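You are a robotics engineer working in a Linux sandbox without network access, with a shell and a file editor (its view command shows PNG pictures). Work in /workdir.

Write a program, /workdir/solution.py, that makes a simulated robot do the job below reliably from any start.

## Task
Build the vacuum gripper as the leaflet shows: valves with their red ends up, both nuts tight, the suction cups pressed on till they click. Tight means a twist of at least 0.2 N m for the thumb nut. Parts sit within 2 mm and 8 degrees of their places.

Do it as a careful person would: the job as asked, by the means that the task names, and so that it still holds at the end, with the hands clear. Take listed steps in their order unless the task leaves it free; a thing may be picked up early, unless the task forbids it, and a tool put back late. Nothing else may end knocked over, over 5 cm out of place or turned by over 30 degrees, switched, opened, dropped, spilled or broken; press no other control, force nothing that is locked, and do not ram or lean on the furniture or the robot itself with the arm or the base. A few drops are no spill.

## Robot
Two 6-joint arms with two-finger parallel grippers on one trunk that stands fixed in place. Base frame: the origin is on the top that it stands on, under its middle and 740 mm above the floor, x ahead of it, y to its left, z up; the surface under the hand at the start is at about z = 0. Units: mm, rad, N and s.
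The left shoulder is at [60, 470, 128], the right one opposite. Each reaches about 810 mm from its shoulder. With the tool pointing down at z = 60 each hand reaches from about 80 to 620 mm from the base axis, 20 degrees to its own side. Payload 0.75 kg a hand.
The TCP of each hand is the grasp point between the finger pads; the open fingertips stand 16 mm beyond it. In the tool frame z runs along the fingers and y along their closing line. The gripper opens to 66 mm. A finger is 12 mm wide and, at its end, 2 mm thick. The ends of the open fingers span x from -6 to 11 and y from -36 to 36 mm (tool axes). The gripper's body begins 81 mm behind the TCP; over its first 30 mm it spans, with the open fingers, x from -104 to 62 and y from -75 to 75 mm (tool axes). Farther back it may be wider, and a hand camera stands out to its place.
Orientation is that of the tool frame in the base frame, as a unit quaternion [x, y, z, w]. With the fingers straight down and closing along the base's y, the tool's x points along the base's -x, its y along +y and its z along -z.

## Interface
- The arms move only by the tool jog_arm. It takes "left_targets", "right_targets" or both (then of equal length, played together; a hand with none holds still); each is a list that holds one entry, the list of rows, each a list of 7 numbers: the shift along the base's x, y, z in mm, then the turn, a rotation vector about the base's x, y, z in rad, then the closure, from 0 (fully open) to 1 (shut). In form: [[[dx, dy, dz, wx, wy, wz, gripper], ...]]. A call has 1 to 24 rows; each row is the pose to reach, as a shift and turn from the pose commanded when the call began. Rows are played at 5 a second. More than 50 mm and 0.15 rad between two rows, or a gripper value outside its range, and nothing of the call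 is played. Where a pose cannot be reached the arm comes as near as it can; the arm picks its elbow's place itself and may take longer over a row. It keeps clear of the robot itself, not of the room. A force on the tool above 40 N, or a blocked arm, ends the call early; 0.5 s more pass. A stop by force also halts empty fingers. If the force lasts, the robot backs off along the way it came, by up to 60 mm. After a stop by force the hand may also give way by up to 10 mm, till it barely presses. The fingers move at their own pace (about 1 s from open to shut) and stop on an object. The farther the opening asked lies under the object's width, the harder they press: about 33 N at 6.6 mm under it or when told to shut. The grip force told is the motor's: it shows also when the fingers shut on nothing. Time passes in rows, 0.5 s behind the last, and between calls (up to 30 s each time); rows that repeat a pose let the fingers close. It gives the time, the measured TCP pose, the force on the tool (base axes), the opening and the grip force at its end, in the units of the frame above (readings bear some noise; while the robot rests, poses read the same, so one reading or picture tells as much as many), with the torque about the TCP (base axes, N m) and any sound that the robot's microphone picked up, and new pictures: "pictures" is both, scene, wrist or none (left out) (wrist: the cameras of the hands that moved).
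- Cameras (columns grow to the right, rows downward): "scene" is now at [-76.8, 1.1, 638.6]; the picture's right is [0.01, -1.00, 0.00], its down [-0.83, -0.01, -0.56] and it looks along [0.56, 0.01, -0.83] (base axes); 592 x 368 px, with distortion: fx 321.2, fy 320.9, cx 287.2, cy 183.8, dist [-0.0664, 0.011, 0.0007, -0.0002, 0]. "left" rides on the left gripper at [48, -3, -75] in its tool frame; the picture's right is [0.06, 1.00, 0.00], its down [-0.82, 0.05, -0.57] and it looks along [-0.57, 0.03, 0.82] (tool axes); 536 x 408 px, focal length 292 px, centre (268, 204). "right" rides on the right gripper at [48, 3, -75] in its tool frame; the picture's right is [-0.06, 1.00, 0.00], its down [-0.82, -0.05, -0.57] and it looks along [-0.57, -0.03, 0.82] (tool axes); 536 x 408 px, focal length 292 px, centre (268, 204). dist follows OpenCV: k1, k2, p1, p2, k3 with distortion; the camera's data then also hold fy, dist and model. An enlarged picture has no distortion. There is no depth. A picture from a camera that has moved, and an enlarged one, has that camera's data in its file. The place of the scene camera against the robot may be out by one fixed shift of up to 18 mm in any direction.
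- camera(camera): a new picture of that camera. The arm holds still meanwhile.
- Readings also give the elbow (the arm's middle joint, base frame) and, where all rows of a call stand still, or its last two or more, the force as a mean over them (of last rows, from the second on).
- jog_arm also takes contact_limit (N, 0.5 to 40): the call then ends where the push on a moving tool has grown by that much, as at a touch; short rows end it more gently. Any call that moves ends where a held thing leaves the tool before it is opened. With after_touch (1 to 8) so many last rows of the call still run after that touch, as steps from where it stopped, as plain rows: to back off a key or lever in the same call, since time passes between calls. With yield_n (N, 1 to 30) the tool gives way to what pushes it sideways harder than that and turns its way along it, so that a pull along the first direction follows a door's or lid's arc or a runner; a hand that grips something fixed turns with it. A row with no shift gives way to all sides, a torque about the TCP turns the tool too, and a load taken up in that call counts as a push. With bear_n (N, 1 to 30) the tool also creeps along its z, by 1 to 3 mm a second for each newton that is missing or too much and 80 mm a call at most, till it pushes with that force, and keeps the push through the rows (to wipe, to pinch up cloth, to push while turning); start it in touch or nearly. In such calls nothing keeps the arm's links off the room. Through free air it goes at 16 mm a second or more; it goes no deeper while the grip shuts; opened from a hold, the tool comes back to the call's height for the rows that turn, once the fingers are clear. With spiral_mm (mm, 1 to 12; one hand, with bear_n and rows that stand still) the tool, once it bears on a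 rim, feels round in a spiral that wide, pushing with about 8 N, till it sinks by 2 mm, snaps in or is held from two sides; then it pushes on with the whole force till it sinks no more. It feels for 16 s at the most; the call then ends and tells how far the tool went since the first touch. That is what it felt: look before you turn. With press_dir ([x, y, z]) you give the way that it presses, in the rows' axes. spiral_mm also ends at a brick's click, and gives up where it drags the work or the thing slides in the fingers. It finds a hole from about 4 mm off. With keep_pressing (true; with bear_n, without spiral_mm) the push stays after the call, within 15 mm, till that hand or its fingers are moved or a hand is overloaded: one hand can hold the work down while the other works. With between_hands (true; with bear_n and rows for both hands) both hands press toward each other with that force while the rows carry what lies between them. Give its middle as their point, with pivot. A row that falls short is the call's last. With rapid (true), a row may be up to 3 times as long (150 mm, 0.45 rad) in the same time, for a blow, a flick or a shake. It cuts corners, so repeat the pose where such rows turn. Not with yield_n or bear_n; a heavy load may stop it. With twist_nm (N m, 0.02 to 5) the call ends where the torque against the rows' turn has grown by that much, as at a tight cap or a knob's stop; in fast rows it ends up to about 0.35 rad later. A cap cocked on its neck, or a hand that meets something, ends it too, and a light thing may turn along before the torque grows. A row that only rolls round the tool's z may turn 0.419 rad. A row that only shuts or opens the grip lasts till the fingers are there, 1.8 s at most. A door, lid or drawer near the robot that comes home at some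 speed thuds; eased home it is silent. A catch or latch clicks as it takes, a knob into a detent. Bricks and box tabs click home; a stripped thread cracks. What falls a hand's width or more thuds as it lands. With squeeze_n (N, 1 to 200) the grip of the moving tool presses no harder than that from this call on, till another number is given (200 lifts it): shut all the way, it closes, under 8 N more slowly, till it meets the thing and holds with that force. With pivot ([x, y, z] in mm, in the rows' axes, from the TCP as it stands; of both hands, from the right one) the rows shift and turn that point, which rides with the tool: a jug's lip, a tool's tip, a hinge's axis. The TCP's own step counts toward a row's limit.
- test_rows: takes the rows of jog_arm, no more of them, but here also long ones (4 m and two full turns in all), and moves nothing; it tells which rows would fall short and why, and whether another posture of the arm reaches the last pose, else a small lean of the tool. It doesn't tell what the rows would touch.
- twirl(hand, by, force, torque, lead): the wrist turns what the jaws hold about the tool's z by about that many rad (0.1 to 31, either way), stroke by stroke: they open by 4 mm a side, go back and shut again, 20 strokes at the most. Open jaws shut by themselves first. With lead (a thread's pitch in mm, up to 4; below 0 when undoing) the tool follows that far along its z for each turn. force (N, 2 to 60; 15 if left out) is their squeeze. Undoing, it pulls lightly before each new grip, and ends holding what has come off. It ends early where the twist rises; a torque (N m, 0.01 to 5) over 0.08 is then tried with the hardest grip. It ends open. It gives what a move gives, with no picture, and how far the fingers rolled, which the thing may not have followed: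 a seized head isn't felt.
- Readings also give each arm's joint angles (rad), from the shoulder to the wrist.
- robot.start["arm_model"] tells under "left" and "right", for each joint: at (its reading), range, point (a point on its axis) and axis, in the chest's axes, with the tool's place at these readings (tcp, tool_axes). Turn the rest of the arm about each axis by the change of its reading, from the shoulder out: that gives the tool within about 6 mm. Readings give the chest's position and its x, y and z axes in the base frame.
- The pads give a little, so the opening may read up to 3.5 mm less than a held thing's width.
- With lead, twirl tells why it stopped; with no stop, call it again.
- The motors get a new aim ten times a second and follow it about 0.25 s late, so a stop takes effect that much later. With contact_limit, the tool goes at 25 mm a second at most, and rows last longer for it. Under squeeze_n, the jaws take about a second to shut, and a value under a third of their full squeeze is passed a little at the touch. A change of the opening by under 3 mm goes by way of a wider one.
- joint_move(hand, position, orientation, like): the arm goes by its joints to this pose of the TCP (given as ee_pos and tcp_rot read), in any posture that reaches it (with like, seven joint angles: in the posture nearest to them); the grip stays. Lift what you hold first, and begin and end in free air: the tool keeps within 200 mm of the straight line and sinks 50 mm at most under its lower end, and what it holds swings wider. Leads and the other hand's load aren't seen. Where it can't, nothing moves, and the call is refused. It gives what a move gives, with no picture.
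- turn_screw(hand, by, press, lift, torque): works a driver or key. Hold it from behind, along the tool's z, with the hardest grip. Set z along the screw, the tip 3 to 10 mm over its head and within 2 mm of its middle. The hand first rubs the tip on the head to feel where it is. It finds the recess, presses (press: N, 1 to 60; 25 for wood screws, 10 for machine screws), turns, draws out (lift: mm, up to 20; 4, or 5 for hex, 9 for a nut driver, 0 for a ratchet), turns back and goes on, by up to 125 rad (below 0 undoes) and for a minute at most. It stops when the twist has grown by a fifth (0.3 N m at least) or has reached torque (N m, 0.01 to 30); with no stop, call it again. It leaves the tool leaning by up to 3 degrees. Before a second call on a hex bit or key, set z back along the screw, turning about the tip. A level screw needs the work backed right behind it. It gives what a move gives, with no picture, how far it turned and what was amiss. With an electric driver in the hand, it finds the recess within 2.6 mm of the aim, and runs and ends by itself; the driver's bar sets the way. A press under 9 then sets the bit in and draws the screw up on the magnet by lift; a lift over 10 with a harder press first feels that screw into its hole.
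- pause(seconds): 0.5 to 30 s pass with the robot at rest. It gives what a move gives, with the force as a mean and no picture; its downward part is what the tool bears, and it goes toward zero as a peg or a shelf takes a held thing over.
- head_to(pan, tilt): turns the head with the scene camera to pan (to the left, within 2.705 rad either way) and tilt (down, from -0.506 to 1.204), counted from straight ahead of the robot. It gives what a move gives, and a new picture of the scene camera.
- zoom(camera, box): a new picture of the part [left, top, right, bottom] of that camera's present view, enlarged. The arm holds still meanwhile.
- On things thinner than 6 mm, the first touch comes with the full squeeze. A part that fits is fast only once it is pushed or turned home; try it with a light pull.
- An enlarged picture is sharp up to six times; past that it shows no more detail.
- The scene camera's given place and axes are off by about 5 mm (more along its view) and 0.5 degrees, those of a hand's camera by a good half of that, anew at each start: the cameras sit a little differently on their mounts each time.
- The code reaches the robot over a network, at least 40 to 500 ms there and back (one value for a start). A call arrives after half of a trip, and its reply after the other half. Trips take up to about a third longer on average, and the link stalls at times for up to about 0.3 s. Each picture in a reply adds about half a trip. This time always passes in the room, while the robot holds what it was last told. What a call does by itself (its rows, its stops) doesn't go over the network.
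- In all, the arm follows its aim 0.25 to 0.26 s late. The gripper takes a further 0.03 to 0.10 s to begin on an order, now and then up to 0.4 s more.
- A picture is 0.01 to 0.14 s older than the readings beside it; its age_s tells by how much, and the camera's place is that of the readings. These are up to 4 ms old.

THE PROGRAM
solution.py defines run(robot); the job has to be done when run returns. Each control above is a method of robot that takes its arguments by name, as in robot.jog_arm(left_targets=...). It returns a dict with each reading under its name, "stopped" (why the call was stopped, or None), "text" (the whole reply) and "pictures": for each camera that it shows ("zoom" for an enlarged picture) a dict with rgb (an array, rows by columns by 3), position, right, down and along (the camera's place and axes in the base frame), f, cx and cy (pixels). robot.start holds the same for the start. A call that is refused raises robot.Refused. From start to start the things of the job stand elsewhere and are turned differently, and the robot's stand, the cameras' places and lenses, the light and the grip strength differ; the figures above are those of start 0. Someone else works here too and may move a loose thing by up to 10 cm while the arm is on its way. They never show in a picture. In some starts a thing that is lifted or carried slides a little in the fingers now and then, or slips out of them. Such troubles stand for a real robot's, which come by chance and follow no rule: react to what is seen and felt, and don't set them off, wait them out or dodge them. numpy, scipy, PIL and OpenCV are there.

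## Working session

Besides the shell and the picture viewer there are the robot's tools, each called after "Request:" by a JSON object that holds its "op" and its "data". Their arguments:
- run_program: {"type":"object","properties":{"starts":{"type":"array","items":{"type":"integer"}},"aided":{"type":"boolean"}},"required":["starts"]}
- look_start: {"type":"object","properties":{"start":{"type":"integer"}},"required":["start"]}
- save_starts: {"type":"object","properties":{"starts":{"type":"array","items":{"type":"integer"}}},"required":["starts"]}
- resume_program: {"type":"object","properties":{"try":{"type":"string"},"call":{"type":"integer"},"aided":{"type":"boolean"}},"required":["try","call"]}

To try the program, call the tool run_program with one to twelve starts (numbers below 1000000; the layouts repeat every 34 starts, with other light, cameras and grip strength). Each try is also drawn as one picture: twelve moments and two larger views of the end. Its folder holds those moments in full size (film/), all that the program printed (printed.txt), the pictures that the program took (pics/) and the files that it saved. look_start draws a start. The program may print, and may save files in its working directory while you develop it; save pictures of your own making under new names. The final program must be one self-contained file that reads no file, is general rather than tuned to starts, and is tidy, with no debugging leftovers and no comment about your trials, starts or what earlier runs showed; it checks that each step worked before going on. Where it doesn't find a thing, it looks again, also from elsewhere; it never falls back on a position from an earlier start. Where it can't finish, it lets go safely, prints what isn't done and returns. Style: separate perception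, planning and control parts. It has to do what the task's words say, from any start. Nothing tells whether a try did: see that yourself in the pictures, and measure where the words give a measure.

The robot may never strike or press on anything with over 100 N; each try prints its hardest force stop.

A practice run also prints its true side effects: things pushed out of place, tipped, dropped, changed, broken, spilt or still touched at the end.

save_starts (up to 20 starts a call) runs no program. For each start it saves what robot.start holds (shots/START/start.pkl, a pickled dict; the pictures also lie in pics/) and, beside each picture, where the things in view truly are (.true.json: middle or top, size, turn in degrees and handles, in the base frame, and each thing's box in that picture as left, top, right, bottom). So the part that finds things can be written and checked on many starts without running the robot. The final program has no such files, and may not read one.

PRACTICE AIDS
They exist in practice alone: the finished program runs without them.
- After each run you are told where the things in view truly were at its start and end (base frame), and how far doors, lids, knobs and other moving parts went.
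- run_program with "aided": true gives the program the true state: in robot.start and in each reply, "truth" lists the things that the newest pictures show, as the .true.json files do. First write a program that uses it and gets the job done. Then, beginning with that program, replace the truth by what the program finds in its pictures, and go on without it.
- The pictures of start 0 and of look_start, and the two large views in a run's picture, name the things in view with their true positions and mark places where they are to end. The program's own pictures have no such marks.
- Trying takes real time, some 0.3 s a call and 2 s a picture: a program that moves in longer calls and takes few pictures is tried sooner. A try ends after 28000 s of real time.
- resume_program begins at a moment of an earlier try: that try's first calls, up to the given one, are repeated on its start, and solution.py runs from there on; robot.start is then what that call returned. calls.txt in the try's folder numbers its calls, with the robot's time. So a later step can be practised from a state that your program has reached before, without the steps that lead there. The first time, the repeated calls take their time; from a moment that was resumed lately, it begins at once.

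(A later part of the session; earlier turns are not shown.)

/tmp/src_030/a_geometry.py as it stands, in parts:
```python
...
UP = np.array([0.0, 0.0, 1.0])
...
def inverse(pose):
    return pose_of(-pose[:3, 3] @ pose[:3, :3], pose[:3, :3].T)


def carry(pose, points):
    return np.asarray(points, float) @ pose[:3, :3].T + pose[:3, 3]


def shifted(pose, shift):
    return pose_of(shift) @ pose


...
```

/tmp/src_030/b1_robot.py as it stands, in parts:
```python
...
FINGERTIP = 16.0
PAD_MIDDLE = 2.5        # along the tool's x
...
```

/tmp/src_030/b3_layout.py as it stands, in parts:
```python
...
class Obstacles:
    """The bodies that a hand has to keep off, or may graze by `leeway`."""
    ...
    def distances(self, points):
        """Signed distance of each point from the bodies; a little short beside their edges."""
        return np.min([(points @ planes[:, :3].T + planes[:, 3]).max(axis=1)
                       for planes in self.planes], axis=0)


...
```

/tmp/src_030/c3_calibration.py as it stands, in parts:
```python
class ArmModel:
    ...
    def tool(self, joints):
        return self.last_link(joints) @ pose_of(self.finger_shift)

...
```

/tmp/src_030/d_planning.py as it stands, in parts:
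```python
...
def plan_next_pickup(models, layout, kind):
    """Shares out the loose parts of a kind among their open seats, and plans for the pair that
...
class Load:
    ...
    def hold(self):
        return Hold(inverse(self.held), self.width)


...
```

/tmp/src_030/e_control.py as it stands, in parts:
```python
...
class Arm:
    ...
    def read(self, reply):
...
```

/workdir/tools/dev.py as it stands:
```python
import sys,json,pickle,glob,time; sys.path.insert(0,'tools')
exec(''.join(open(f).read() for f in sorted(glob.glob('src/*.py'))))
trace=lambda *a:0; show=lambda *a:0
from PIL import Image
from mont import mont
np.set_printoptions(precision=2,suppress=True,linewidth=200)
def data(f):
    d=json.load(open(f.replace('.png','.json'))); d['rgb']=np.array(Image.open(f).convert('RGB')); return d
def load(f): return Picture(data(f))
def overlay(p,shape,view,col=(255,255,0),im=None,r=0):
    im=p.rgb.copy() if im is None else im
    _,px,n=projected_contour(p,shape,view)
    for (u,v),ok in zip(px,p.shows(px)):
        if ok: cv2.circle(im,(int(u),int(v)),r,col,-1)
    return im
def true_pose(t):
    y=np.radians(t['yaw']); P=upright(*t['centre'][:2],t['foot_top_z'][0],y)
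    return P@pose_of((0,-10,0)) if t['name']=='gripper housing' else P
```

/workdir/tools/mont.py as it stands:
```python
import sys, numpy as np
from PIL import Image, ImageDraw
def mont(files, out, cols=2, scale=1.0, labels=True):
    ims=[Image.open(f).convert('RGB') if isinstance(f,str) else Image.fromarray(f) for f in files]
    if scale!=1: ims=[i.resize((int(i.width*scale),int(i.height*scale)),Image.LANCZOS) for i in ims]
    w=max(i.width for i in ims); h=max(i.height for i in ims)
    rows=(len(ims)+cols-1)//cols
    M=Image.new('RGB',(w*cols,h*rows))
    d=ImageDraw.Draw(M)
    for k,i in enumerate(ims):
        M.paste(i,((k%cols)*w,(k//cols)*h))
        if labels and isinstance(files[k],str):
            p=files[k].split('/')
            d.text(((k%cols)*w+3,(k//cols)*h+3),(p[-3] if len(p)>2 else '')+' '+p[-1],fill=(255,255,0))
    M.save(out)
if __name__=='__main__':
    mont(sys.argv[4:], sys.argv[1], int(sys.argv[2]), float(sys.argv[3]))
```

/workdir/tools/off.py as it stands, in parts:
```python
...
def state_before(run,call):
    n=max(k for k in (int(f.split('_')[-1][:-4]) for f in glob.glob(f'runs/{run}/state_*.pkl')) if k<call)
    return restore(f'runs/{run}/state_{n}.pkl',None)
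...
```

Request:
{"op": "run_program", "data": {"starts": [34,35,36,37,38,39,40,41,42,43,44,45], "aided": true}}

```text
start 34: the program ran to its end; ended at 761 s after 547 calls; force stops 0; side effects: none; picture: runs/030_start34/film.png
truly, at the start (base frame, mm): gripper housing middle [301.0, 29.0, 24.0], turned -83.0 degrees; check valve middle [500.0, 249.0, 11.0], turned -127.0 degrees; check valve middle [421.0, 37.0, 11.0], turned 100.0 degrees; check valve middle [504.0, 71.0, 11.0], turned -6.0 degrees; check valve middle [72.0, 143.0, 11.0], turned -35.0 degrees; check valve middle [544.0, 243.0, 11.0], turned -18.0 degrees; check valve middle [408.0, 312.0, 11.0], turned 34.0 degrees; filter cartridge middle [480.0, 382.0, 11.0], turned 17.0 degrees; ejector cartridge middle [473.0, 144.0, 11.0], turned -20.0 degrees; fiber gasket middle [272.0, 309.0, 16.0], turned -90.0 degrees; cup plate middle [187.0, -286.0, 24.0], turned 83.0 degrees; thumb nut middle [154.0, 101.0, 10.0], turned -130.0 degrees; thumb nut middle [424.0, 229.0, 10.0], turned -137.0 degrees; large suction cup middle [454.0, -105.0, 18.0], turned -79.0 degrees; large suction cup middle [498.0, 21.0, 18.0], turned -4.0 degrees; large suction cup middle [493.0, -351.0, 18.0], turned -65.0 degrees
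truly, at the end (base frame, mm): gripper housing middle [301.0, 29.0, 24.0], turned -83.0 degrees; check valve middle [500.0, 249.0, 11.0], turned -127.0 degrees; check valve middle [421.0, 37.0, 11.0], turned 100.0 degrees; check valve middle [504.0, 71.0, 11.0], turned -6.0 degrees; check valve middle [72.0, 142.0, 11.0], turned -35.0 degrees; check valve middle [544.0, 243.0, 11.0], turned -18.0 degrees; check valve middle [408.0, 312.0, 11.0], turned 34.0 degrees; filter cartridge middle [480.0, 382.0, 11.0], turned 17.0 degrees; ejector cartridge middle [473.0, 144.0, 11.0], turned -20.0 degrees; fiber gasket middle [292.0, 28.0, 32.0], turned 97.0 degrees; cup plate middle [290.0, 27.0, 45.0], turned -83.0 degrees; thumb nut middle [154.0, 101.0, 10.0], turned -130.0 degrees; thumb nut middle [424.0, 229.0, 10.0], turned -137.0 degrees; large suction cup middle [331.0, -37.0, 60.0], turned -72.0 degrees; large suction cup middle [314.0, 98.0, 60.0], turned -15.0 degrees; large suction cup middle [267.0, -45.0, 60.0], turned -30.0 degrees
Setback: test drop
Setback: test drop
Setback: the large cup has slipped out of the left hand
Setback: test drop
Setback: the large cup has slipped out of the right hand
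Setback: test drop
Setback: the large cup has slipped out of the right hand
Setback: the fingers don't get hold of the large cup
Setback: test drop
Setback: the large cup has slipped out of the left hand
Setback: test drop
Setback: the small cup has slipped out of the right hand
Setback: test drop
Setback: the small cup has slipped out of the right hand
The gripper is built.

start 35: the program ran to its end; ended at 806 s after 543 calls; force stops 0; side effects: none; picture: runs/030_start35/film.png
truly, at the start (base frame, mm): gripper housing middle [290.0, -40.0, 24.0], turned -90.0 degrees; check valve middle [139.0, 215.0, 11.0], turned -73.0 degrees; check valve middle [493.0, 141.0, 11.0], turned 61.0 degrees; check valve middle [457.0, 253.0, 11.0], turned -97.0 degrees; check valve middle [441.0, 121.0, 11.0], turned -138.0 degrees; check valve middle [513.0, -124.0, 11.0], turned 161.0 degrees; check valve middle [406.0, 90.0, 11.0], turned 14.0 degrees; filter cartridge middle [430.0, 321.0, 11.0], turned -108.0 degrees; ejector cartridge middle [411.0, 212.0, 11.0], turned 55.0 degrees; fiber gasket middle [291.0, 255.0, 16.0], turned -94.0 degrees; cup plate middle [345.0, -345.0, 26.0], turned -96.0 degrees; thumb nut middle [456.0, -36.0, 10.0], turned -131.0 degrees; thumb nut middle [130.0, -45.0, 10.0], turned -171.0 degrees; large suction cup middle [400.0, 33.0, 18.0], turned 171.0 degrees; large suction cup middle [140.0, -262.0, 18.0], turned 141.0 degrees; large suction cup middle [430.0, -164.0, 18.0], turned 86.0 degrees
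truly, at the end (base frame, mm): gripper housing middle [301.0, -65.0, 24.0], turned -90.0 degrees; check valve middle [139.0, 215.0, 11.0], turned -73.0 degrees; check valve middle [493.0, 141.0, 11.0], turned 61.0 degrees; check valve middle [457.0, 253.0, 11.0], turned -97.0 degrees; check valve middle [441.0, 121.0, 11.0], turned -138.0 degrees; check valve middle [513.0, -124.0, 11.0], turned 161.0 degrees; check valve middle [406.0, 90.0, 11.0], turned 14.0 degrees; filter cartridge middle [430.0, 321.0, 11.0], turned -108.0 degrees; ejector cartridge middle [411.0, 212.0, 11.0], turned 55.0 degrees; fiber gasket middle [291.0, -65.0, 32.0], turned -90.0 degrees; cup plate middle [292.0, -66.0, 45.0], turned -90.0 degrees; thumb nut middle [456.0, -36.0, 10.0], turned -131.0 degrees; thumb nut middle [130.0, -45.0, 10.0], turned -171.0 degrees; large suction cup middle [324.0, 2.0, 60.0], turned -73.0 degrees; large suction cup middle [260.0, 2.0, 60.0], turned -163.0 degrees; large suction cup middle [259.0, -134.0, 60.0], turned 91.0 degrees
Setback: test drop
Setback: test drop
Setback: the large cup has slipped out of the left hand
Setback: test drop
Setback: the large cup has slipped out of the right hand
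Setback: test drop
Setback: the large cup has slipped out of the right hand
Setback: test drop
Setback: the large cup has slipped out of the right hand
Setback: test drop
Setback: the small cup has slipped out of the right hand
Setback: the fingers don't get hold of the small cup
Setback: the fingers don't get hold of the small cup
Setback: the fingers don't get hold of the small cup
Setback: the fingers don't get hold of the small cup
Setback: the fingers don't get hold of the small cup
Setback: the fingers don't get hold of the small cup
Setback: the fingers don't get hold of the small cup
Setback: the fingers don't get hold of the small cup
Setback: the fingers don't get hold of the small cup
Setback: the fingers don't get hold of the small cup
Setback: the fingers don't get hold of the small cup
Not done: small cup, small cup

start 36: the program ran to its end; ended at 1778 s after 1040 calls; force stops 0; side effects: none; picture: runs/030_start36/film.png
truly, at the start (base frame, mm): gripper housing middle [277.0, -30.0, 24.0], turned -90.0 degrees; check valve middle [502.0, 9.0, 11.0], turned 70.0 degrees; check valve middle [399.0, 183.0, 11.0], turned 162.0 degrees; check valve middle [433.0, 221.0, 11.0], turned -59.0 degrees; check valve middle [374.0, 260.0, 11.0], turned 151.0 degrees; check valve middle [464.0, -12.0, 11.0], turned 107.0 degrees; check valve middle [514.0, 268.0, 11.0], turned -123.0 degrees; filter cartridge middle [334.0, 122.0, 11.0], turned 92.0 degrees; ejector cartridge middle [399.0, -33.0, 11.0], turned 0.0 degrees; fiber gasket middle [209.0, 267.0, 16.0], turned -70.0 degrees; cup plate middle [141.0, -280.0, 22.0], turned 5.0 degrees; thumb nut middle [453.0, 84.0, 10.0], turned 58.0 degrees; thumb nut middle [390.0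, -323.0, 10.0], turned -11.0 degrees; large suction cup middle [480.0, -192.0, 18.0], turned 169.0 degrees; large suction cup middle [371.0, -203.0, 18.0], turned 122.0 degrees; large suction cup middle [495.0, -258.0, 18.0], turned 14.0 degrees
truly, at the end (base frame, mm): gripper housing middle [277.0, -30.0, 24.0], turned -90.0 degrees; check valve middle [502.0, 9.0, 11.0], turned 70.0 degrees; check valve middle [399.0, 183.0, 11.0], turned 162.0 degrees; check valve middle [433.0, 221.0, 11.0], turned -59.0 degrees; check valve middle [374.0, 260.0, 11.0], turned 151.0 degrees; check valve middle [464.0, -12.0, 11.0], turned 107.0 degrees; check valve middle [514.0, 268.0, 11.0], turned -123.0 degrees; filter cartridge middle [334.0, 122.0, 11.0], turned 92.0 degrees; ejector cartridge middle [397.0, -38.0, 11.0], turned -2.0 degrees; fiber gasket middle [266.0, -30.0, 32.0], turned 90.0 degrees; cup plate middle [266.0, -31.0, 45.0], turned 90.0 degrees; thumb nut middle [453.0, 84.0, 10.0], turned 58.0 degrees; thumb nut middle [390.0, -323.0, 10.0], turned -11.0 degrees; large suction cup middle [298.0, -99.0, 60.0], turned -166.0 degrees; large suction cup middle [234.0, -99.0, 60.0], turned 0.0 degrees; large suction cup middle [234.0, 37.0, 60.0], turned 29.0 degrees
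Setback: test drop
Setback: test drop
Setback: the large cup has slipped out of the right hand
Setback: the fingers don't get hold of the large cup
Setback: test drop
Setback: the large cup has slipped out of the right hand
Setback: test drop
Setback: the large cup has slipped out of the right hand
Setback: the fingers don't get hold of the large cup
Setback: the large cup isn't in its place
Setback: the large cup isn't where it was seen
Setback: the fingers don't get hold of the large cup
Setback: the large cup isn't where it was seen
Setback: the large cup isn't where it was seen
Setback: a large cup is nowhere to be seen
Setback: the large cup isn't where it was seen
Setback: the large cup isn't where it was seen
Setback: the fingers don't get hold of the large cup
Setback: the fingers don't get hold of the large cup
Setback: the large cup isn't where it was seen
Setback: a large cup is nowhere to be seen
Setback: the large cup isn't where it was seen
Setback: test drop
Setback: the large cup has slipped out of the left hand
Setback: test drop
Setback: the small cup has slipped out of the right hand
Setback: the fingers don't get hold of the small cup
Setback: test drop
Setback: the small cup has slipped out of the right hand
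Setback: the fingers don't get hold of the small cup
The gripper is built.

start 37: the program ran to its end; ended at 746 s after 535 calls; force stops 0; side effects: none; picture: runs/030_start37/film.png
truly, at the start (base frame, mm): gripper housing middle [290.0, 60.0, 24.0], turned -90.0 degrees; check valve middle [487.0, 44.0, 11.0], turned 173.0 degrees; check valve middle [519.0, 416.0, 11.0], turned 14.0 degrees; check valve middle [464.0, 224.0, 11.0], turned 86.0 degrees; check valve middle [439.0, 46.0, 11.0], turned -104.0 degrees; check valve middle [474.0, 320.0, 11.0], turned 32.0 degrees; check valve middle [402.0, 197.0, 11.0], turned 97.0 degrees; filter cartridge middle [385.0, 264.0, 11.0], turned 58.0 degrees; ejector cartridge middle [376.0, 333.0, 11.0], turned -139.0 degrees; fiber gasket middle [218.0, 345.0, 16.0], turned -74.0 degrees; cup plate middle [179.0, -252.0, 26.0], turned -114.0 degrees; thumb nut middle [546.0, 356.0, 10.0], turned 128.0 degrees; thumb nut middle [407.0, 124.0, 10.0], turned 125.0 degrees; large suction cup middle [144.0, 109.0, 18.0], turned 31.0 degrees; large suction cup middle [425.0, -262.0, 18.0], turned 81.0 degrees; large suction cup middle [406.0, -116.0, 18.0], turned -177.0 degrees
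truly, at the end (base frame, mm): gripper housing middle [290.0, 60.0, 24.0], turned -90.0 degrees; check valve middle [487.0, 44.0, 11.0], turned 173.0 degrees; check valve middle [519.0, 416.0, 11.0], turned 14.0 degrees; check valve middle [464.0, 224.0, 11.0], turned 86.0 degrees; check valve middle [439.0, 46.0, 11.0], turned -104.0 degrees; check valve middle [474.0, 320.0, 11.0], turned 32.0 degrees; check valve middle [402.0, 197.0, 11.0], turned 97.0 degrees; filter cartridge middle [385.0, 264.0, 11.0], turned 58.0 degrees; ejector cartridge middle [376.0, 333.0, 11.0], turned -139.0 degrees; fiber gasket middle [281.0, 59.0, 32.0], turned -90.0 degrees; cup plate middle [280.0, 61.0, 45.0], turned -90.0 degrees; thumb nut middle [546.0, 356.0, 10.0], turned 128.0 degrees; thumb nut middle [407.0, 124.0, 10.0], turned 125.0 degrees; large suction cup middle [249.0, 129.0, 60.0], turned -142.0 degrees; large suction cup middle [313.0, 129.0, 60.0], turned 162.0 degrees; large suction cup middle [248.0, -7.0, 60.0], turned -43.0 degrees
Setback: test drop
Setback: test drop
Setback: the large cup has slipped out of the right hand
Setback: test drop
Setback: the large cup has slipped out of the right hand
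Setback: test drop
Setback: the large cup has slipped out of the right hand
Setback: test drop
Setback: the large cup has slipped out of the left hand
Setback: test drop
Setback: the small cup has slipped out of the right hand
Setback: the fingers don't get hold of the small cup
Setback: the fingers don't get hold of the small cup
Setback: test drop
Setback: the small cup has slipped out of the left hand
Setback: the fingers don't get hold of the small cup
The gripper is built.

start 38: the program ran to its end; ended at 997 s after 627 calls; force stops 0; side effects: vg cup1 is still touched; picture: runs/030_start38/film.png
truly, at the start (base frame, mm): gripper housing middle [201.0, -1.0, 24.0], turned 177.0 degrees; check valve middle [372.0, -24.0, 11.0], turned 55.0 degrees; check valve middle [357.0, 114.0, 11.0], turned 91.0 degrees; check valve middle [458.0, 142.0, 11.0], turned 95.0 degrees; check valve middle [359.0, 244.0, 11.0], turned 136.0 degrees; check valve middle [479.0, 25.0, 11.0], turned 80.0 degrees; check valve middle [459.0, 259.0, 11.0], turned -36.0 degrees; filter cartridge middle [322.0, 157.0, 11.0], turned -31.0 degrees; ejector cartridge middle [483.0, 334.0, 11.0], turned 53.0 degrees; fiber gasket middle [175.0, 244.0, 16.0], turned -91.0 degrees; cup plate middle [304.0, -305.0, 26.0], turned -91.0 degrees; thumb nut middle [490.0, -65.0, 10.0], turned 78.0 degrees; thumb nut middle [497.0, -215.0, 10.0], turned -27.0 degrees; large suction cup middle [484.0, -344.0, 18.0], turned 78.0 degrees; large suction cup middle [138.0, -263.0, 18.0], turned 62.0 degrees; large suction cup middle [416.0, -342.0, 18.0], turned -82.0 degrees
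truly, at the end (base frame, mm): gripper housing middle [201.0, -1.0, 24.0], turned 177.0 degrees; check valve middle [372.0, -24.0, 11.0], turned 55.0 degrees; check valve middle [357.0, 114.0, 11.0], turned 91.0 degrees; check valve middle [458.0, 142.0, 11.0], turned 95.0 degrees; check valve middle [359.0, 244.0, 11.0], turned 136.0 degrees; check valve middle [479.0, 25.0, 11.0], turned 80.0 degrees; check valve middle [459.0, 259.0, 11.0], turned -36.0 degrees; filter cartridge middle [322.0, 157.0, 11.0], turned -31.0 degrees; ejector cartridge middle [483.0, 334.0, 11.0], turned 53.0 degrees; fiber gasket middle [201.0, 10.0, 32.0], turned 176.0 degrees; cup plate middle [201.0, 10.0, 45.0], turned -4.0 degrees; thumb nut middle [490.0, -65.0, 10.0], turned 78.0 degrees; thumb nut middle [497.0, -215.0, 10.0], turned -27.0 degrees; large suction cup middle [135.0, 46.0, 60.0], turned 42.0 degrees; large suction cup middle [18.0, -55.0, 16.0], turned 152.0 degrees; large suction cup middle [271.0, 38.0, 60.0], turned 152.0 degrees
Setback: test drop
Setback: test drop
Setback: the large cup has slipped out of the right hand
Setback: test drop
Setback: the large cup has slipped out of the right hand
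Setback: test drop
Setback: the large cup has slipped out of the right hand
Setback: the fingers don't get hold of the large cup
Setback: the fingers don't get hold of the large cup
Setback: test drop
Setback: the large cup has slipped out of the right hand
Setback: the fingers don't get hold of the large cup
Setback: the fingers don't get hold of the large cup
Setback: the fingers don't get hold of the large cup
Setback: the fingers don't get hold of the large cup
Setback: the fingers don't get hold of the large cup
Setback: the fingers don't get hold of the large cup
Setback: the fingers don't get hold of the large cup
Setback: the fingers don't get hold of the large cup
Setback: the fingers don't get hold of the large cup
Setback: the fingers don't get hold of the large cup
Setback: the fingers don't get hold of the large cup
Not done: large cup, small cup, small cup

start 39: the program ran to its end; ended at 799 s after 521 calls; force stops 0; side effects: none; picture: runs/030_start39/film.png
truly, at the start (base frame, mm): gripper housing middle [240.0, 10.0, 24.0], turned -90.0 degrees; check valve middle [422.0, -63.0, 11.0], turned -22.0 degrees; check valve middle [425.0, 99.0, 11.0], turned 174.0 degrees; check valve middle [101.0, 128.0, 11.0], turned -25.0 degrees; check valve middle [391.0, 211.0, 11.0], turned 38.0 degrees; check valve middle [414.0, 438.0, 11.0], turned 175.0 degrees; check valve middle [421.0, 339.0, 11.0], turned 99.0 degrees; filter cartridge middle [436.0, 146.0, 11.0], turned -43.0 degrees; ejector cartridge middle [407.0, 297.0, 11.0], turned -98.0 degrees; fiber gasket middle [241.0, 270.0, 16.0], turned -92.0 degrees; cup plate middle [252.0, -266.0, 26.0], turned -87.0 degrees; thumb nut middle [436.0, 198.0, 10.0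], turned -110.0 degrees; thumb nut middle [82.0, -74.0, 10.0], turned -105.0 degrees; large suction cup middle [362.0, -314.0, 18.0], turned -22.0 degrees; large suction cup middle [490.0, -302.0, 18.0], turned -159.0 degrees; large suction cup middle [354.0, 64.0, 18.0], turned -29.0 degrees
truly, at the end (base frame, mm): gripper housing middle [240.0, 10.0, 24.0], turned -90.0 degrees; check valve middle [422.0, -63.0, 11.0], turned -22.0 degrees; check valve middle [425.0, 99.0, 11.0], turned 174.0 degrees; check valve middle [101.0, 128.0, 11.0], turned -25.0 degrees; check valve middle [391.0, 211.0, 11.0], turned 38.0 degrees; check valve middle [414.0, 438.0, 11.0], turned 175.0 degrees; check valve middle [421.0, 339.0, 11.0], turned 99.0 degrees; filter cartridge middle [436.0, 146.0, 11.0], turned -43.0 degrees; ejector cartridge middle [407.0, 297.0, 11.0], turned -98.0 degrees; fiber gasket middle [231.0, 10.0, 32.0], turned -90.0 degrees; cup plate middle [231.0, 9.0, 45.0], turned -90.0 degrees; thumb nut middle [436.0, 198.0, 10.0], turned -110.0 degrees; thumb nut middle [82.0, -74.0, 10.0], turned -105.0 degrees; large suction cup middle [199.0, -59.0, 60.0], turned 82.0 degrees; large suction cup middle [263.0, -59.0, 60.0], turned -164.0 degrees; large suction cup middle [199.0, 77.0, 60.0], turned -25.0 degrees
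Setback: test drop
Setback: test drop
Setback: the large cup has slipped out of the right hand
Setback: test drop
Setback: the large cup has slipped out of the left hand
Setback: test drop
Setback: the large cup has slipped out of the right hand
Setback: test drop
Setback: the large cup has slipped out of the right hand
Setback: test drop
Setback: the small cup has slipped out of the right hand
Setback: test drop
Setback: the small cup has slipped out of the right hand
Setback: the fingers don't get hold of the small cup
Setback: the fingers don't get hold of the small cup
Setback: the fingers don't get hold of the small cup
Setback: the fingers don't get hold of the small cup
The gripper is built.

start 40: the program ran to its end; ended at 854 s after 499 calls; force stops 0; side effects: none; picture: runs/030_start40/film.png
truly, at the start (base frame, mm): gripper housing middle [245.0, -42.0, 24.0], turned 65.0 degrees; check valve middle [394.0, -141.0, 11.0], turned 81.0 degrees; check valve middle [128.0, 188.0, 11.0], turned 27.0 degrees; check valve middle [439.0, 223.0, 11.0], turned -104.0 degrees; check valve middle [476.0, -21.0, 11.0], turned 103.0 degrees; check valve middle [403.0, 92.0, 11.0], turned -32.0 degrees; check valve middle [512.0, 173.0, 11.0], turned 126.0 degrees; filter cartridge middle [440.0, 347.0, 11.0], turned 150.0 degrees; ejector cartridge middle [392.0, 207.0, 11.0], turned 94.0 degrees; fiber gasket middle [288.0, 240.0, 16.0], turned -92.0 degrees; cup plate middle [322.0, -348.0, 26.0], turned -77.0 degrees; thumb nut middle [495.0, 27.0, 10.0], turned 135.0 degrees; thumb nut middle [386.0, 161.0, 10.0], turned -18.0 degrees; large suction cup middle [469.0, -343.0, 18.0], turned -83.0 degrees; large suction cup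 middle [403.0, -1.0, 18.0], turned -3.0 degrees; large suction cup middle [425.0, -68.0, 18.0], turned 5.0 degrees
truly, at the end (base frame, mm): gripper housing middle [245.0, -42.0, 24.0], turned 65.0 degrees; check valve middle [394.0, -141.0, 11.0], turned 81.0 degrees; check valve middle [128.0, 188.0, 11.0], turned 27.0 degrees; check valve middle [439.0, 223.0, 11.0], turned -104.0 degrees; check valve middle [476.0, -21.0, 11.0], turned 103.0 degrees; check valve middle [403.0, 92.0, 11.0], turned -32.0 degrees; check valve middle [512.0, 173.0, 11.0], turned 126.0 degrees; filter cartridge middle [440.0, 347.0, 11.0], turned 150.0 degrees; ejector cartridge middle [392.0, 207.0, 11.0], turned 94.0 degrees; fiber gasket middle [255.0, -48.0, 32.0], turned 65.0 degrees; cup plate middle [255.0, -46.0, 45.0], turned -116.0 degrees; thumb nut middle [495.0, 27.0, 10.0], turned 135.0 degrees; thumb nut middle [386.0, 161.0, 10.0], turned -18.0 degrees; large suction cup middle [254.0, -121.0, 60.0], turned -91.0 degrees; large suction cup middle [256.0, 29.0, 60.0], turned -24.0 degrees; large suction cup middle [313.0, 2.0, 60.0], turned 106.0 degrees
Setback: test drop
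Setback: test drop
Setback: the large cup has slipped out of the left hand
Setback: test drop
Setback: the large cup has slipped out of the right hand
Setback: the left arm was stopped: stopped in row 1 (left hand): the held thing left the tool; the commanded pose is now the measured one
Setback: the large cup has slipped out of the left hand
Setback: test drop
Setback: the large cup has slipped out of the right hand
Setback: test drop
Setback: the large cup has slipped out of the right hand
Setback: test drop
Setback: the small cup has slipped out of the right hand
Setback: test drop
Setback: the small cup has slipped out of the right hand
The gripper is built.

start 41: the program ran to its end; ended at 890 s after 472 calls; force stops 0; side effects: none; picture: runs/030_start41/film.png
truly, at the start (base frame, mm): gripper housing middle [263.0, -39.0, 24.0], turned -108.0 degrees; check valve middle [408.0, 229.0, 11.0], turned 21.0 degrees; check valve middle [449.0, 99.0, 11.0], turned 92.0 degrees; check valve middle [401.0, 35.0, 11.0], turned 21.0 degrees; check valve middle [434.0, 165.0, 11.0], turned -124.0 degrees; check valve middle [442.0, 35.0, 11.0], turned -125.0 degrees; check valve middle [480.0, 214.0, 11.0], turned -129.0 degrees; filter cartridge middle [582.0, 297.0, 11.0], turned -121.0 degrees; ejector cartridge middle [429.0, 348.0, 11.0], turned -150.0 degrees; fiber gasket middle [285.0, 245.0, 16.0], turned -90.0 degrees; cup plate middle [299.0, -417.0, 26.0], turned 123.0 degrees; thumb nut middle [124.0, 107.0, 10.0], turned -117.0 degrees; thumb nut middle [482.0, -23.0, 10.0], turned 177.0 degrees; large suction cup middle [470.0, -167.0, 18.0], turned 0.0 degrees; large suction cup middle [482.0, -290.0, 18.0], turned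 179.0 degrees; large suction cup middle [482.0, -85.0, 18.0], turned 46.0 degrees
truly, at the end (base frame, mm): gripper housing middle [263.0, -39.0, 24.0], turned -108.0 degrees; check valve middle [408.0, 229.0, 11.0], turned 21.0 degrees; check valve middle [449.0, 99.0, 11.0], turned 92.0 degrees; check valve middle [401.0, 35.0, 11.0], turned 21.0 degrees; check valve middle [434.0, 165.0, 11.0], turned -124.0 degrees; check valve middle [442.0, 35.0, 11.0], turned -125.0 degrees; check valve middle [480.0, 214.0, 11.0], turned -129.0 degrees; filter cartridge middle [582.0, 297.0, 11.0], turned -121.0 degrees; ejector cartridge middle [429.0, 348.0, 11.0], turned -150.0 degrees; fiber gasket middle [254.0, -37.0, 32.0], turned 72.0 degrees; cup plate middle [253.0, -37.0, 45.0], turned -108.0 degrees; thumb nut middle [124.0, 107.0, 10.0], turned -117.0 degrees; thumb nut middle [482.0, -23.0, 10.0], turned 177.0 degrees; large suction cup middle [262.0, -112.0, 60.0], turned 70.0 degrees; large suction cup middle [244.0, 37.0, 60.0], turned 134.0 degrees; large suction cup middle [202.0, -92.0, 60.0], turned 68.0 degrees
Setback: test drop
Setback: test drop
Setback: the large cup has slipped out of the right hand
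Setback: test drop
Setback: the large cup has slipped out of the right hand
Setback: test drop
Setback: the large cup has slipped out of the right hand
Setback: test drop
Setback: the large cup has slipped out of the right hand
Setback: the fingers don't get hold of the large cup
Setback: test drop
Setback: the small cup has slipped out of the right hand
Setback: test drop
Setback: the small cup has slipped out of the right hand
The gripper is built.

start 42: the program ran to its end; ended at 876 s after 645 calls; force stops 2, the hardest at 48 N; side effects: none; picture: runs/030_start42/film.png
truly, at the start (base frame, mm): gripper housing middle [204.0, -43.0, 24.0], turned 115.0 degrees; check valve middle [531.0, 307.0, 11.0], turned 41.0 degrees; check valve middle [388.0, 89.0, 11.0], turned 16.0 degrees; check valve middle [375.0, -53.0, 11.0], turned -158.0 degrees; check valve middle [465.0, 189.0, 11.0], turned -41.0 degrees; check valve middle [417.0, 0.0, 11.0], turned 51.0 degrees; check valve middle [349.0, -125.0, 11.0], turned -119.0 degrees; filter cartridge middle [429.0, 47.0, 11.0], turned 97.0 degrees; ejector cartridge middle [325.0, 157.0, 11.0], turned -36.0 degrees; fiber gasket middle [196.0, 269.0, 16.0], turned -108.0 degrees; cup plate middle [235.0, -340.0, 26.0], turned -98.0 degrees; thumb nut middle [510.0, -17.0, 10.0], turned -92.0 degrees; thumb nut middle [428.0, 245.0, 10.0], turned -167.0 degrees; large suction cup middle [389.0, -352.0, 18.0], turned -104.0 degrees; large suction cup middle [446.0, -88.0, 18.0], turned 53.0 degrees; large suction cup middle [465.0, -191.0, 18.0], turned -25.0 degrees
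truly, at the end (base frame, mm): gripper housing middle [204.0, -43.0, 24.0], turned 115.0 degrees; check valve middle [531.0, 307.0, 11.0], turned 41.0 degrees; check valve middle [388.0, 89.0, 11.0], turned 16.0 degrees; check valve middle [375.0, -53.0, 11.0], turned -158.0 degrees; check valve middle [465.0, 189.0, 11.0], turned -41.0 degrees; check valve middle [417.0, 0.0, 11.0], turned 51.0 degrees; check valve middle [349.0, -125.0, 11.0], turned -119.0 degrees; filter cartridge middle [429.0, 47.0, 11.0], turned 97.0 degrees; ejector cartridge middle [325.0, 157.0, 11.0], turned -36.0 degrees; fiber gasket middle [214.0, -38.0, 32.0], turned 115.0 degrees; cup plate middle [214.0, -38.0, 45.0], turned -65.0 degrees; thumb nut middle [510.0, -17.0, 10.0], turned -92.0 degrees; thumb nut middle [428.0, 245.0, 10.0], turned -167.0 degrees; large suction cup middle [156.0, 11.0, 60.0], turned -53.0 degrees; large suction cup middle [214.0, 38.0, 60.0], turned 11.0 degrees; large suction cup middle [213.0, -113.0, 60.0], turned 6.0 degrees
Setback: test drop
Setback: the left arm was stopped: stopped in row 2 (left hand): the force on the tool passed its limit at 47 N (the readings are from after the stop); the commanded pose is now the measured one
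Setback: the left arm was stopped: stopped in row 2 (left hand): the force on the tool passed its limit at 48 N (the readings are from after the stop); the commanded pose is now the measured one
Setback: test drop
Setback: the large cup has slipped out of the right hand
Setback: test drop
Setback: the large cup has slipped out of the right hand
Setback: test drop
Setback: the large cup has slipped out of the right hand
Setback: test drop
Setback: the large cup has slipped out of the left hand
Setback: the fingers don't get hold of the large cup
Setback: test drop
Setback: the small cup has slipped out of the right hand
Setback: test drop
Setback: the small cup has slipped out of the right hand
Setback: the right arm was stopped: stopped in row 1 (right hand): the held thing left the tool; the commanded pose is now the measured one
Setback: the small cup has slipped out of the right hand
The gripper is built.

start 43: the program ran to its end; ended at 634 s after 470 calls; force stops 0; side effects: none; picture: runs/030_start43/film.png
truly, at the start (base frame, mm): gripper housing middle [196.0, -84.0, 24.0], turned -5.0 degrees; check valve middle [185.0, 50.0, 11.0], turned -33.0 degrees; check valve middle [355.0, -82.0, 11.0], turned -7.0 degrees; check valve middle [360.0, 20.0, 11.0], turned 143.0 degrees; check valve middle [463.0, 339.0, 11.0], turned -166.0 degrees; check valve middle [279.0, 94.0, 11.0], turned 109.0 degrees; check valve middle [455.0, 91.0, 11.0], turned -18.0 degrees; filter cartridge middle [414.0, 138.0, 11.0], turned 79.0 degrees; ejector cartridge middle [429.0, -3.0, 11.0], turned 17.0 degrees; fiber gasket middle [278.0, 265.0, 16.0], turned -101.0 degrees; cup plate middle [317.0, -422.0, 26.0], turned -110.0 degrees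; thumb nut middle [227.0, 58.0, 10.0], turned 13.0 degrees; thumb nut middle [363.0, -141.0, 10.0], turned -63.0 degrees; large suction cup middle [490.0, 33.0, 18.0], turned 16.0 degrees; large suction cup middle [425.0, -224.0, 18.0], turned -2.0 degrees; large suction cup middle [440.0, -158.0, 18.0], turned 117.0 degrees
truly, at the end (base frame, mm): gripper housing middle [196.0, -84.0, 24.0], turned -5.0 degrees; check valve middle [185.0, 50.0, 11.0], turned -33.0 degrees; check valve middle [355.0, -82.0, 11.0], turned -7.0 degrees; check valve middle [360.0, 20.0, 11.0], turned 143.0 degrees; check valve middle [465.0, 339.0, 11.0], turned -165.0 degrees; check valve middle [279.0, 94.0, 11.0], turned 109.0 degrees; check valve middle [455.0, 91.0, 11.0], turned -18.0 degrees; filter cartridge middle [414.0, 138.0, 11.0], turned 79.0 degrees; ejector cartridge middle [429.0, -3.0, 11.0], turned 17.0 degrees; fiber gasket middle [195.0, -93.0, 32.0], turned 175.0 degrees; cup plate middle [195.0, -93.0, 45.0], turned -5.0 degrees; thumb nut middle [227.0, 58.0, 10.0], turned 13.0 degrees; thumb nut middle [363.0, -141.0, 10.0], turned -63.0 degrees; large suction cup middle [265.0, -67.0, 60.0], turned 11.0 degrees; large suction cup middle [124.0, -120.0, 60.0], turned 44.0 degrees; large suction cup middle [260.0, -130.0, 60.0], turned 161.0 degrees
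Setback: test drop
Setback: test drop
Setback: the large cup has slipped out of the left hand
Setback: test drop
Setback: the large cup has slipped out of the right hand
Setback: test drop
Setback: the large cup has slipped out of the right hand
Setback: test drop
Setback: the large cup has slipped out of the right hand
Setback: test drop
Setback: the small cup has slipped out of the right hand
Setback: test drop
Setback: the small cup has slipped out of the right hand
The gripper is built.

start 44: the program ran to its end; ended at 893 s after 568 calls; force stops 0; side effects: none; picture: runs/030_start44/film.png
truly, at the start (base frame, mm): gripper housing middle [240.0, 69.0, 24.0], turned -99.0 degrees; check valve middle [432.0, 50.0, 11.0], turned -152.0 degrees; check valve middle [550.0, 371.0, 11.0], turned 148.0 degrees; check valve middle [438.0, 227.0, 11.0], turned 83.0 degrees; check valve middle [434.0, 90.0, 11.0], turned 116.0 degrees; check valve middle [519.0, 274.0, 11.0], turned 165.0 degrees; check valve middle [388.0, 233.0, 11.0], turned 44.0 degrees; filter cartridge middle [380.0, 503.0, 11.0], turned -158.0 degrees; ejector cartridge middle [429.0, 395.0, 11.0], turned 119.0 degrees; fiber gasket middle [270.0, 366.0, 16.0], turned -96.0 degrees; cup plate middle [167.0, -220.0, 20.0], turned 67.0 degrees; thumb nut middle [506.0, 190.0, 10.0], turned 90.0 degrees; thumb nut middle [365.0, -189.0, 10.0], turned 162.0 degrees; large suction cup middle [500.0, 17.0, 18.0], turned 11.0 degrees; large suction cup middle [575.0, -220.0, 18.0], turned 78.0 degrees; large suction cup middle [482.0, -96.0, 18.0], turned 112.0 degrees
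truly, at the end (base frame, mm): gripper housing middle [240.0, 69.0, 24.0], turned -99.0 degrees; check valve middle [432.0, 50.0, 11.0], turned -152.0 degrees; check valve middle [550.0, 371.0, 11.0], turned 148.0 degrees; check valve middle [438.0, 227.0, 11.0], turned 83.0 degrees; check valve middle [434.0, 90.0, 11.0], turned 116.0 degrees; check valve middle [519.0, 274.0, 11.0], turned 165.0 degrees; check valve middle [388.0, 233.0, 11.0], turned 44.0 degrees; filter cartridge middle [380.0, 503.0, 11.0], turned -158.0 degrees; ejector cartridge middle [429.0, 395.0, 11.0], turned 119.0 degrees; fiber gasket middle [230.0, 71.0, 32.0], turned -99.0 degrees; cup plate middle [230.0, 71.0, 45.0], turned 81.0 degrees; thumb nut middle [506.0, 190.0, 10.0], turned 90.0 degrees; thumb nut middle [365.0, -189.0, 10.0], turned 162.0 degrees; large suction cup middle [208.0, 143.0, 60.0], turned -160.0 degrees; large suction cup middle [272.0, 133.0, 60.0], turned 129.0 degrees; large suction cup middle [251.0, -1.0, 60.0], turned 134.0 degrees
Setback: test drop
Setback: test drop
Setback: the large cup has slipped out of the right hand
Setback: test drop
Setback: the large cup has slipped out of the left hand
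Setback: test drop
Setback: the large cup has slipped out of the right hand
Setback: there is no free way for the hand
Setback: the fingers don't get hold of the large cup
Setback: the left arm was stopped: stopped in row 11 (left hand): the held thing left the tool; the commanded pose is now the measured one
Setback: the large cup has slipped out of the left hand
Setback: test drop
Setback: the large cup has slipped out of the left hand
Setback: test drop
Setback: the small cup has slipped out of the right hand
Setback: test drop
Setback: the small cup has slipped out of the right hand
The gripper is built.

start 45: the program ran to its end; ended at 1100 s after 578 calls; force stops 0; side effects: none; picture: runs/030_start45/film.png
truly, at the start (base frame, mm): gripper housing middle [165.0, 66.0, 24.0], turned 84.0 degrees; check valve middle [491.0, 314.0, 11.0], turned -118.0 degrees; check valve middle [335.0, 161.0, 11.0], turned -12.0 degrees; check valve middle [427.0, 191.0, 11.0], turned 89.0 degrees; check valve middle [298.0, 145.0, 11.0], turned 148.0 degrees; check valve middle [445.0, -37.0, 11.0], turned 22.0 degrees; check valve middle [396.0, 115.0, 11.0], turned -166.0 degrees; filter cartridge middle [450.0, 83.0, 11.0], turned 84.0 degrees; ejector cartridge middle [622.0, 307.0, 11.0], turned -158.0 degrees; fiber gasket middle [279.0, 359.0, 16.0], turned -83.0 degrees; cup plate middle [157.0, -256.0, 21.0], turned 9.0 degrees; thumb nut middle [380.0, -87.0, 10.0], turned 150.0 degrees; thumb nut middle [384.0, 376.0, 10.0], turned 94.0 degrees; large suction cup middle [370.0, -332.0, 18.0], turned -173.0 degrees; large suction cup middle [423.0, -174.0, 18.0], turned -153.0 degrees; large suction cup middle [397.0, -19.0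, 18.0], turned 97.0 degrees
truly, at the end (base frame, mm): gripper housing middle [165.0, 66.0, 24.0], turned 84.0 degrees; check valve middle [491.0, 314.0, 11.0], turned -118.0 degrees; check valve middle [335.0, 161.0, 11.0], turned -12.0 degrees; check valve middle [427.0, 191.0, 11.0], turned 89.0 degrees; check valve middle [298.0, 145.0, 11.0], turned 148.0 degrees; check valve middle [445.0, -37.0, 11.0], turned 22.0 degrees; check valve middle [396.0, 115.0, 11.0], turned -166.0 degrees; filter cartridge middle [450.0, 83.0, 11.0], turned 84.0 degrees; ejector cartridge middle [622.0, 307.0, 11.0], turned -158.0 degrees; fiber gasket middle [176.0, 64.0, 32.0], turned 84.0 degrees; cup plate middle [174.0, 66.0, 45.0], turned 84.0 degrees; thumb nut middle [380.0, -87.0, 10.0], turned 150.0 degrees; thumb nut middle [384.0, 376.0, 10.0], turned 94.0 degrees; large suction cup middle [198.0, -6.0, 60.0], turned -120.0 degrees; large suction cup middle [135.0, 2.0, 60.0], turned -108.0 degrees; large suction cup middle [214.0, 130.0, 60.0], turned -67.0 degrees
Setback: test drop
Setback: test drop
Setback: the large cup has slipped out of the right hand
Setback: test drop
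Setback: the large cup has slipped out of the left hand
Setback: test drop
Setback: the large cup has slipped out of the right hand
Setback: the fingers don't get hold of the large cup
Setback: the fingers don't get hold of the large cup
Setback: the fingers don't get hold of the large cup
Setback: the fingers don't get hold of the large cup
Setback: the fingers don't get hold of the large cup
Setback: test drop
Setback: the large cup has slipped out of the left hand
Setback: test drop
Setback: the small cup has slipped out of the right hand
Setback: test drop
Setback: the small cup has slipped out of the right hand
The gripper is built.
```

```bash
cd /workdir
for s in 35 38 39 45; do echo "== $s"; grep -B6 "missed" runs/030_start$s/log.txt | grep "FETCH\|missed\|sidestep\|LEEWAY\|jog_arm" | sed 's/^ *[0-9.]* //; s/  */ /g' | cut -c1-150 | head -12; done; grep -h missed runs/030_start*/log.txt | awk '{print $4}' | sort | uniq -c
```

```text
== 35
#366 LEEWAY 1.5
#366 FETCH small cup left tilt 32 31.6 4.0 lying [276. -91. 50.] seat [ 0. -32.]
#369 sidestep in [ 4.95 4.95 24. ] -2.61
#374 missed False 38.7 [ 5.66 4.28 32.12] [-4.9 7.8 10.7]
#381 FETCH small cup left tilt 24 31.6 2.5 lying [276. -91. 50.] seat [ 0. 32.]
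#385 sidestep in [ 0. 7. 24.] -0.39
#391 missed False 34.8 [ 3.69 -3.35 21.46] [-5.4 14.1 16.2]
#411 missed False 41.1 [ 0.2 -1.99 12.65] [-1. 0.6 10.6]
#424 sidestep in [0. 7. 3.] -2.99
#430 missed False 45.6 [ 0.38 3.89 25.9 ] [ 1.1 -0.1 14.4]
#437 FETCH small cup right tilt 47 31.6 4.0 lying [280. -99. 50.] seat [ 0. 32.]
#439 sidestep in [0. 7. 3.] -1.95
== 38
#284 missed True 29.8 [0.2 1.68 0.3 ] [-4. -8.3 0.6]
#305 missed True 26.8 [-0.26 -0.79 -1.58] [-1.1 0. 3.2]
#419 [jog_arm] None right hand out of reach, approached as far as the arm can: row 1 (row 1: the arm would meet the robot's body; short by 4.0 mm and 
#420 [jog_arm] None right hand out of reach, approached as far as the arm can: row 1 (row 1: the arm would meet the robot's body; short by 4.0 mm and 
#421 [jog_arm] None right hand out of reach, approached as far as the arm can: row 1 (row 1: the arm would meet the robot's body; short by 4.0 mm and 
#421 missed False 56.0 [-0.59 -0.68 27.5 ] [ 0.2 -0.7 1.3]
#438 [jog_arm] None right hand out of reach, approached as far as the arm can: row 1 (row 1: the arm would meet the robot's body; short by 4.0 mm and 
#439 [jog_arm] None right hand out of reach, approached as far as the arm can: row 1 (row 1: the arm would meet the robot's body; short by 5.0 mm and 
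#440 [jog_arm] None right hand out of reach, approached as far as the arm can: row 1 (row 1: the arm would meet the robot's body; short by 5.0 mm and 
#440 missed False 56.0 [ 1.27 -1.32 27.09] [-0.2 0. 0.4]
#457 [jog_arm] None right hand out of reach, approached as far as the arm can: row 1 (row 1: the arm would meet the robot's body; short by 4.0 mm and 
#458 [jog_arm] None right hand out of reach, approached as far as the arm can: row 1 (row 1: the arm would meet the robot's body; short by 4.0 mm and 
== 39
#393 sidestep in [ 7. 0. 24.] -0.49
#400 missed True 21.2 [-0.76 -0.14 -1.8 ] [0.3 0.8 8.4]
#421 missed True 22.7 [ 0.39 -0.36 -0.71] [-0.4 0.7 4.5]
#441 missed True 21.2 [ 0.68 -2.12 0.64] [ 1.8 -5. -0.1]
#461 missed True 20.5 [4.44 0.87 0.66] [ 2.7 -0.5 8.5]
== 45
#287 missed True 29.8 [-0.33 -0.51 -0.59] [0.7 0.2 4.1]
#296 FETCH large cup left tilt 90 20 7.0 lying [261. 40. 17.] seat [ 68. -32.]
#298 sidestep in [ 7. 0. 24.] 0.6
#308 missed True 30.0 [-0.31 -0.58 0.13] [-2.8 5.1 -0.2]
#316 FETCH large cup right tilt 90 20 7.0 lying [261. 39. 17.] seat [ 68. -32.]
#319 sidestep in [ 7. 0. 24.] 0.9
#325 missed True 25.2 [ 0.23 -1.42 -2.49] [-1.4 -3.6 1. ]
#333 FETCH large cup left tilt 75 20 7.0 lying [263. 39. 16.] seat [ 68. -32.]
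#335 sidestep in [ 7. 0. 24.] 0.3
#342 missed True 26.4 [ 0.6 -0.04 -0.1 ] [ 1.8 -1.9 1.2]
#389 missed True 2.4 [ 1.49 -0.03 1.24] [0.6 0. 0.2]
     23 False
     24 True
```

```bash
cd /workdir && cat > /tmp/q.py <<'E'
exec(open('/workdir/tools/off.py').read())
import re
trace=lambda *a:0
for run in sorted(glob.glob('runs/030_start*')):
    run=run[5:]; lines=open(f'runs/{run}/log.txt').read().split('\n'); last=None
    for l in lines:
        if 'FETCH' in l: last=l
        if 'missed' in l and ('True' in l or run.endswith('38')):
            c=int(last.split()[1][1:]); job=state_before(run,c+1); L=job.layout
            kind=L.due; pl=plan_next_pickup(job.cell.models,L,kind)
            if pl is None: print(run,'?'); continue
            tip=carry(pl.hold.tool,(PAD_MIDDLE,0,FINGERTIP)); ax=pl.hold.tool[:3,2]; lev=tip[2]-ax[2]*(tip[:2]@ax[:2])/max(ax[:2]@ax[:2],1e-6)
            extra=''
            if 'False' in l:
                h=float(re.findall(r'\[([^\]]*)\]',l)[0].split()[2]); pts=pl.open_hand+h*UP
                d=Obstacles([L.trunk],[]).distances(pts); k=d.argmin(); extra='trunk gap %.1f at tool %s z %.0f'%(d[k],carry(inverse(shifted(pl.tool,h*UP)),pts[k]).round(),pts[k][2])
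            print(run[9:],c,kind.name,'tilt %.0f'%np.degrees(pl.hold.tilt),pl.hold.width,'level %.1f'%lev,l.split()[3:5],extra)
E
python /tmp/q.py; ls runs/030_start35 | grep o_03[6-9]; python tools/mont.py v/a.png 2 1.2 runs/030_start35/o_0369*.jpg runs/030_start35/o_0385*.jpg runs/030_start35/o_0424*.jpg  $(ls runs/030_start38/o_04*sight* | head -1)
```

```text
34 291 large cup tilt 62 20 level 7.5 ['True', '29.5'] 
36 336 large cup tilt 62 20 level 7.5 ['True', '28.3'] 
36 450 large cup tilt 62 20 level 7.5 ['True', '28.8'] 
36 631 large cup tilt 62 20 level 7.5 ['True', '28.8'] 
36 669 large cup tilt 62 20 level 7.5 ['True', '27.1'] 
36 890 small cup tilt 62 16 level 7.5 ['True', '22.3'] 
36 962 small cup tilt 62 16 level 7.5 ['True', '21.6'] 
37 349 small cup tilt 62 16 level 7.5 ['True', '21.6'] 
37 369 small cup tilt 62 16 level 7.5 ['True', '21.6'] 
37 465 small cup tilt 62 16 level 7.5 ['True', '22.4'] 
38 273 large cup tilt 62 20 level 7.5 ['True', '29.8'] 
38 294 large cup tilt 90 20 level 7.5 ['True', '26.8'] 
38 409 large cup tilt 32 41.8 level 35.6 ['False', '56.0'] trunk gap 5.0 at tool [  3. -30.  16.] z 49
38 429 large cup tilt 32 41.8 level 35.6 ['False', '56.0'] trunk gap 5.4 at tool [-2. 28. 16.] z 50
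38 447 large cup tilt 16 41.8 level 34.6 ['False', '56.0'] trunk gap 5.9 at tool [-2. 30. 16.] z 51
38 467 large cup tilt 32 41.8 level 35.6 ['False', '56.0'] trunk gap 7.1 at tool [  8. -30.  16.] z 47
38 491 large cup tilt 16 41.8 level 34.6 ['False', '50.0'] trunk gap 4.4 at tool [ 3. 25. 16.] z 49
38 510 large cup tilt 47 41.8 level 35.0 ['False', '56.0'] trunk gap 4.7 at tool [  8. -30.  16.] z 50
38 534 large cup tilt 47 41.8 level 35.0 ['False', '50.0'] trunk gap 5.5 at tool [-2. 25. 16.] z 51
38 552 large cup tilt 47 41.8 level 35.0 ['False', '47.0'] trunk gap 4.6 at tool [  8. -23.  16.] z 50
38 572 large cup tilt 62 41.8 level 35.0 ['False', '50.0'] trunk gap 4.6 at tool [  8. -25.  16.] z 50
38 592 large cup tilt 62 41.8 level 35.0 ['False', '50.0'] trunk gap 6.3 at tool [  3. -25.  16.] z 51
38 614 large cup tilt 62 41.8 level 35.0 ['False', '50.0'] trunk gap 5.6 at tool [ 3. 25. 16.] z 50
39 389 small cup tilt 62 16 level 7.5 ['True', '21.2'] 
39 409 small cup tilt 62 16 level 7.5 ['True', '22.7'] 
39 429 small cup tilt 75 16 level 7.5 ['True', '21.2'] 
39 449 small cup tilt 75 16 level 7.5 ['True', '20.5'] 
41 307 large cup tilt 62 20 level 7.5 ['True', '29.6'] 
42 376 large cup tilt 62 20 level 7.5 ['True', '29.0'] 
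44 262 large cup tilt 90 20 level 7.5 ['True', '27.2'] 
45 275 large cup tilt 62 20 level 7.5 ['True', '29.8'] 
45 296 large cup tilt 90 20 level 7.5 ['True', '30.0'] 
45 316 large cup tilt 90 20 level 7.5 ['True', '25.2'] 
45 333 large cup tilt 75 20 level 7.5 ['True', '26.4'] 
45 377 large cup tilt 32 41.8 level 35.6 ['True', '2.4'] 
o_0362_survey.jpg
o_0364_sight_small_cup.jpg
o_0366_sight_small_cup.jpg
o_0369_sight_small_cup.jpg
o_0379_survey.jpg
o_0381_sight_small_cup.jpg
o_0385_sight_small_cup.jpg
o_0397_survey.jpg
o_0399_sight_small_cup.jpg
```

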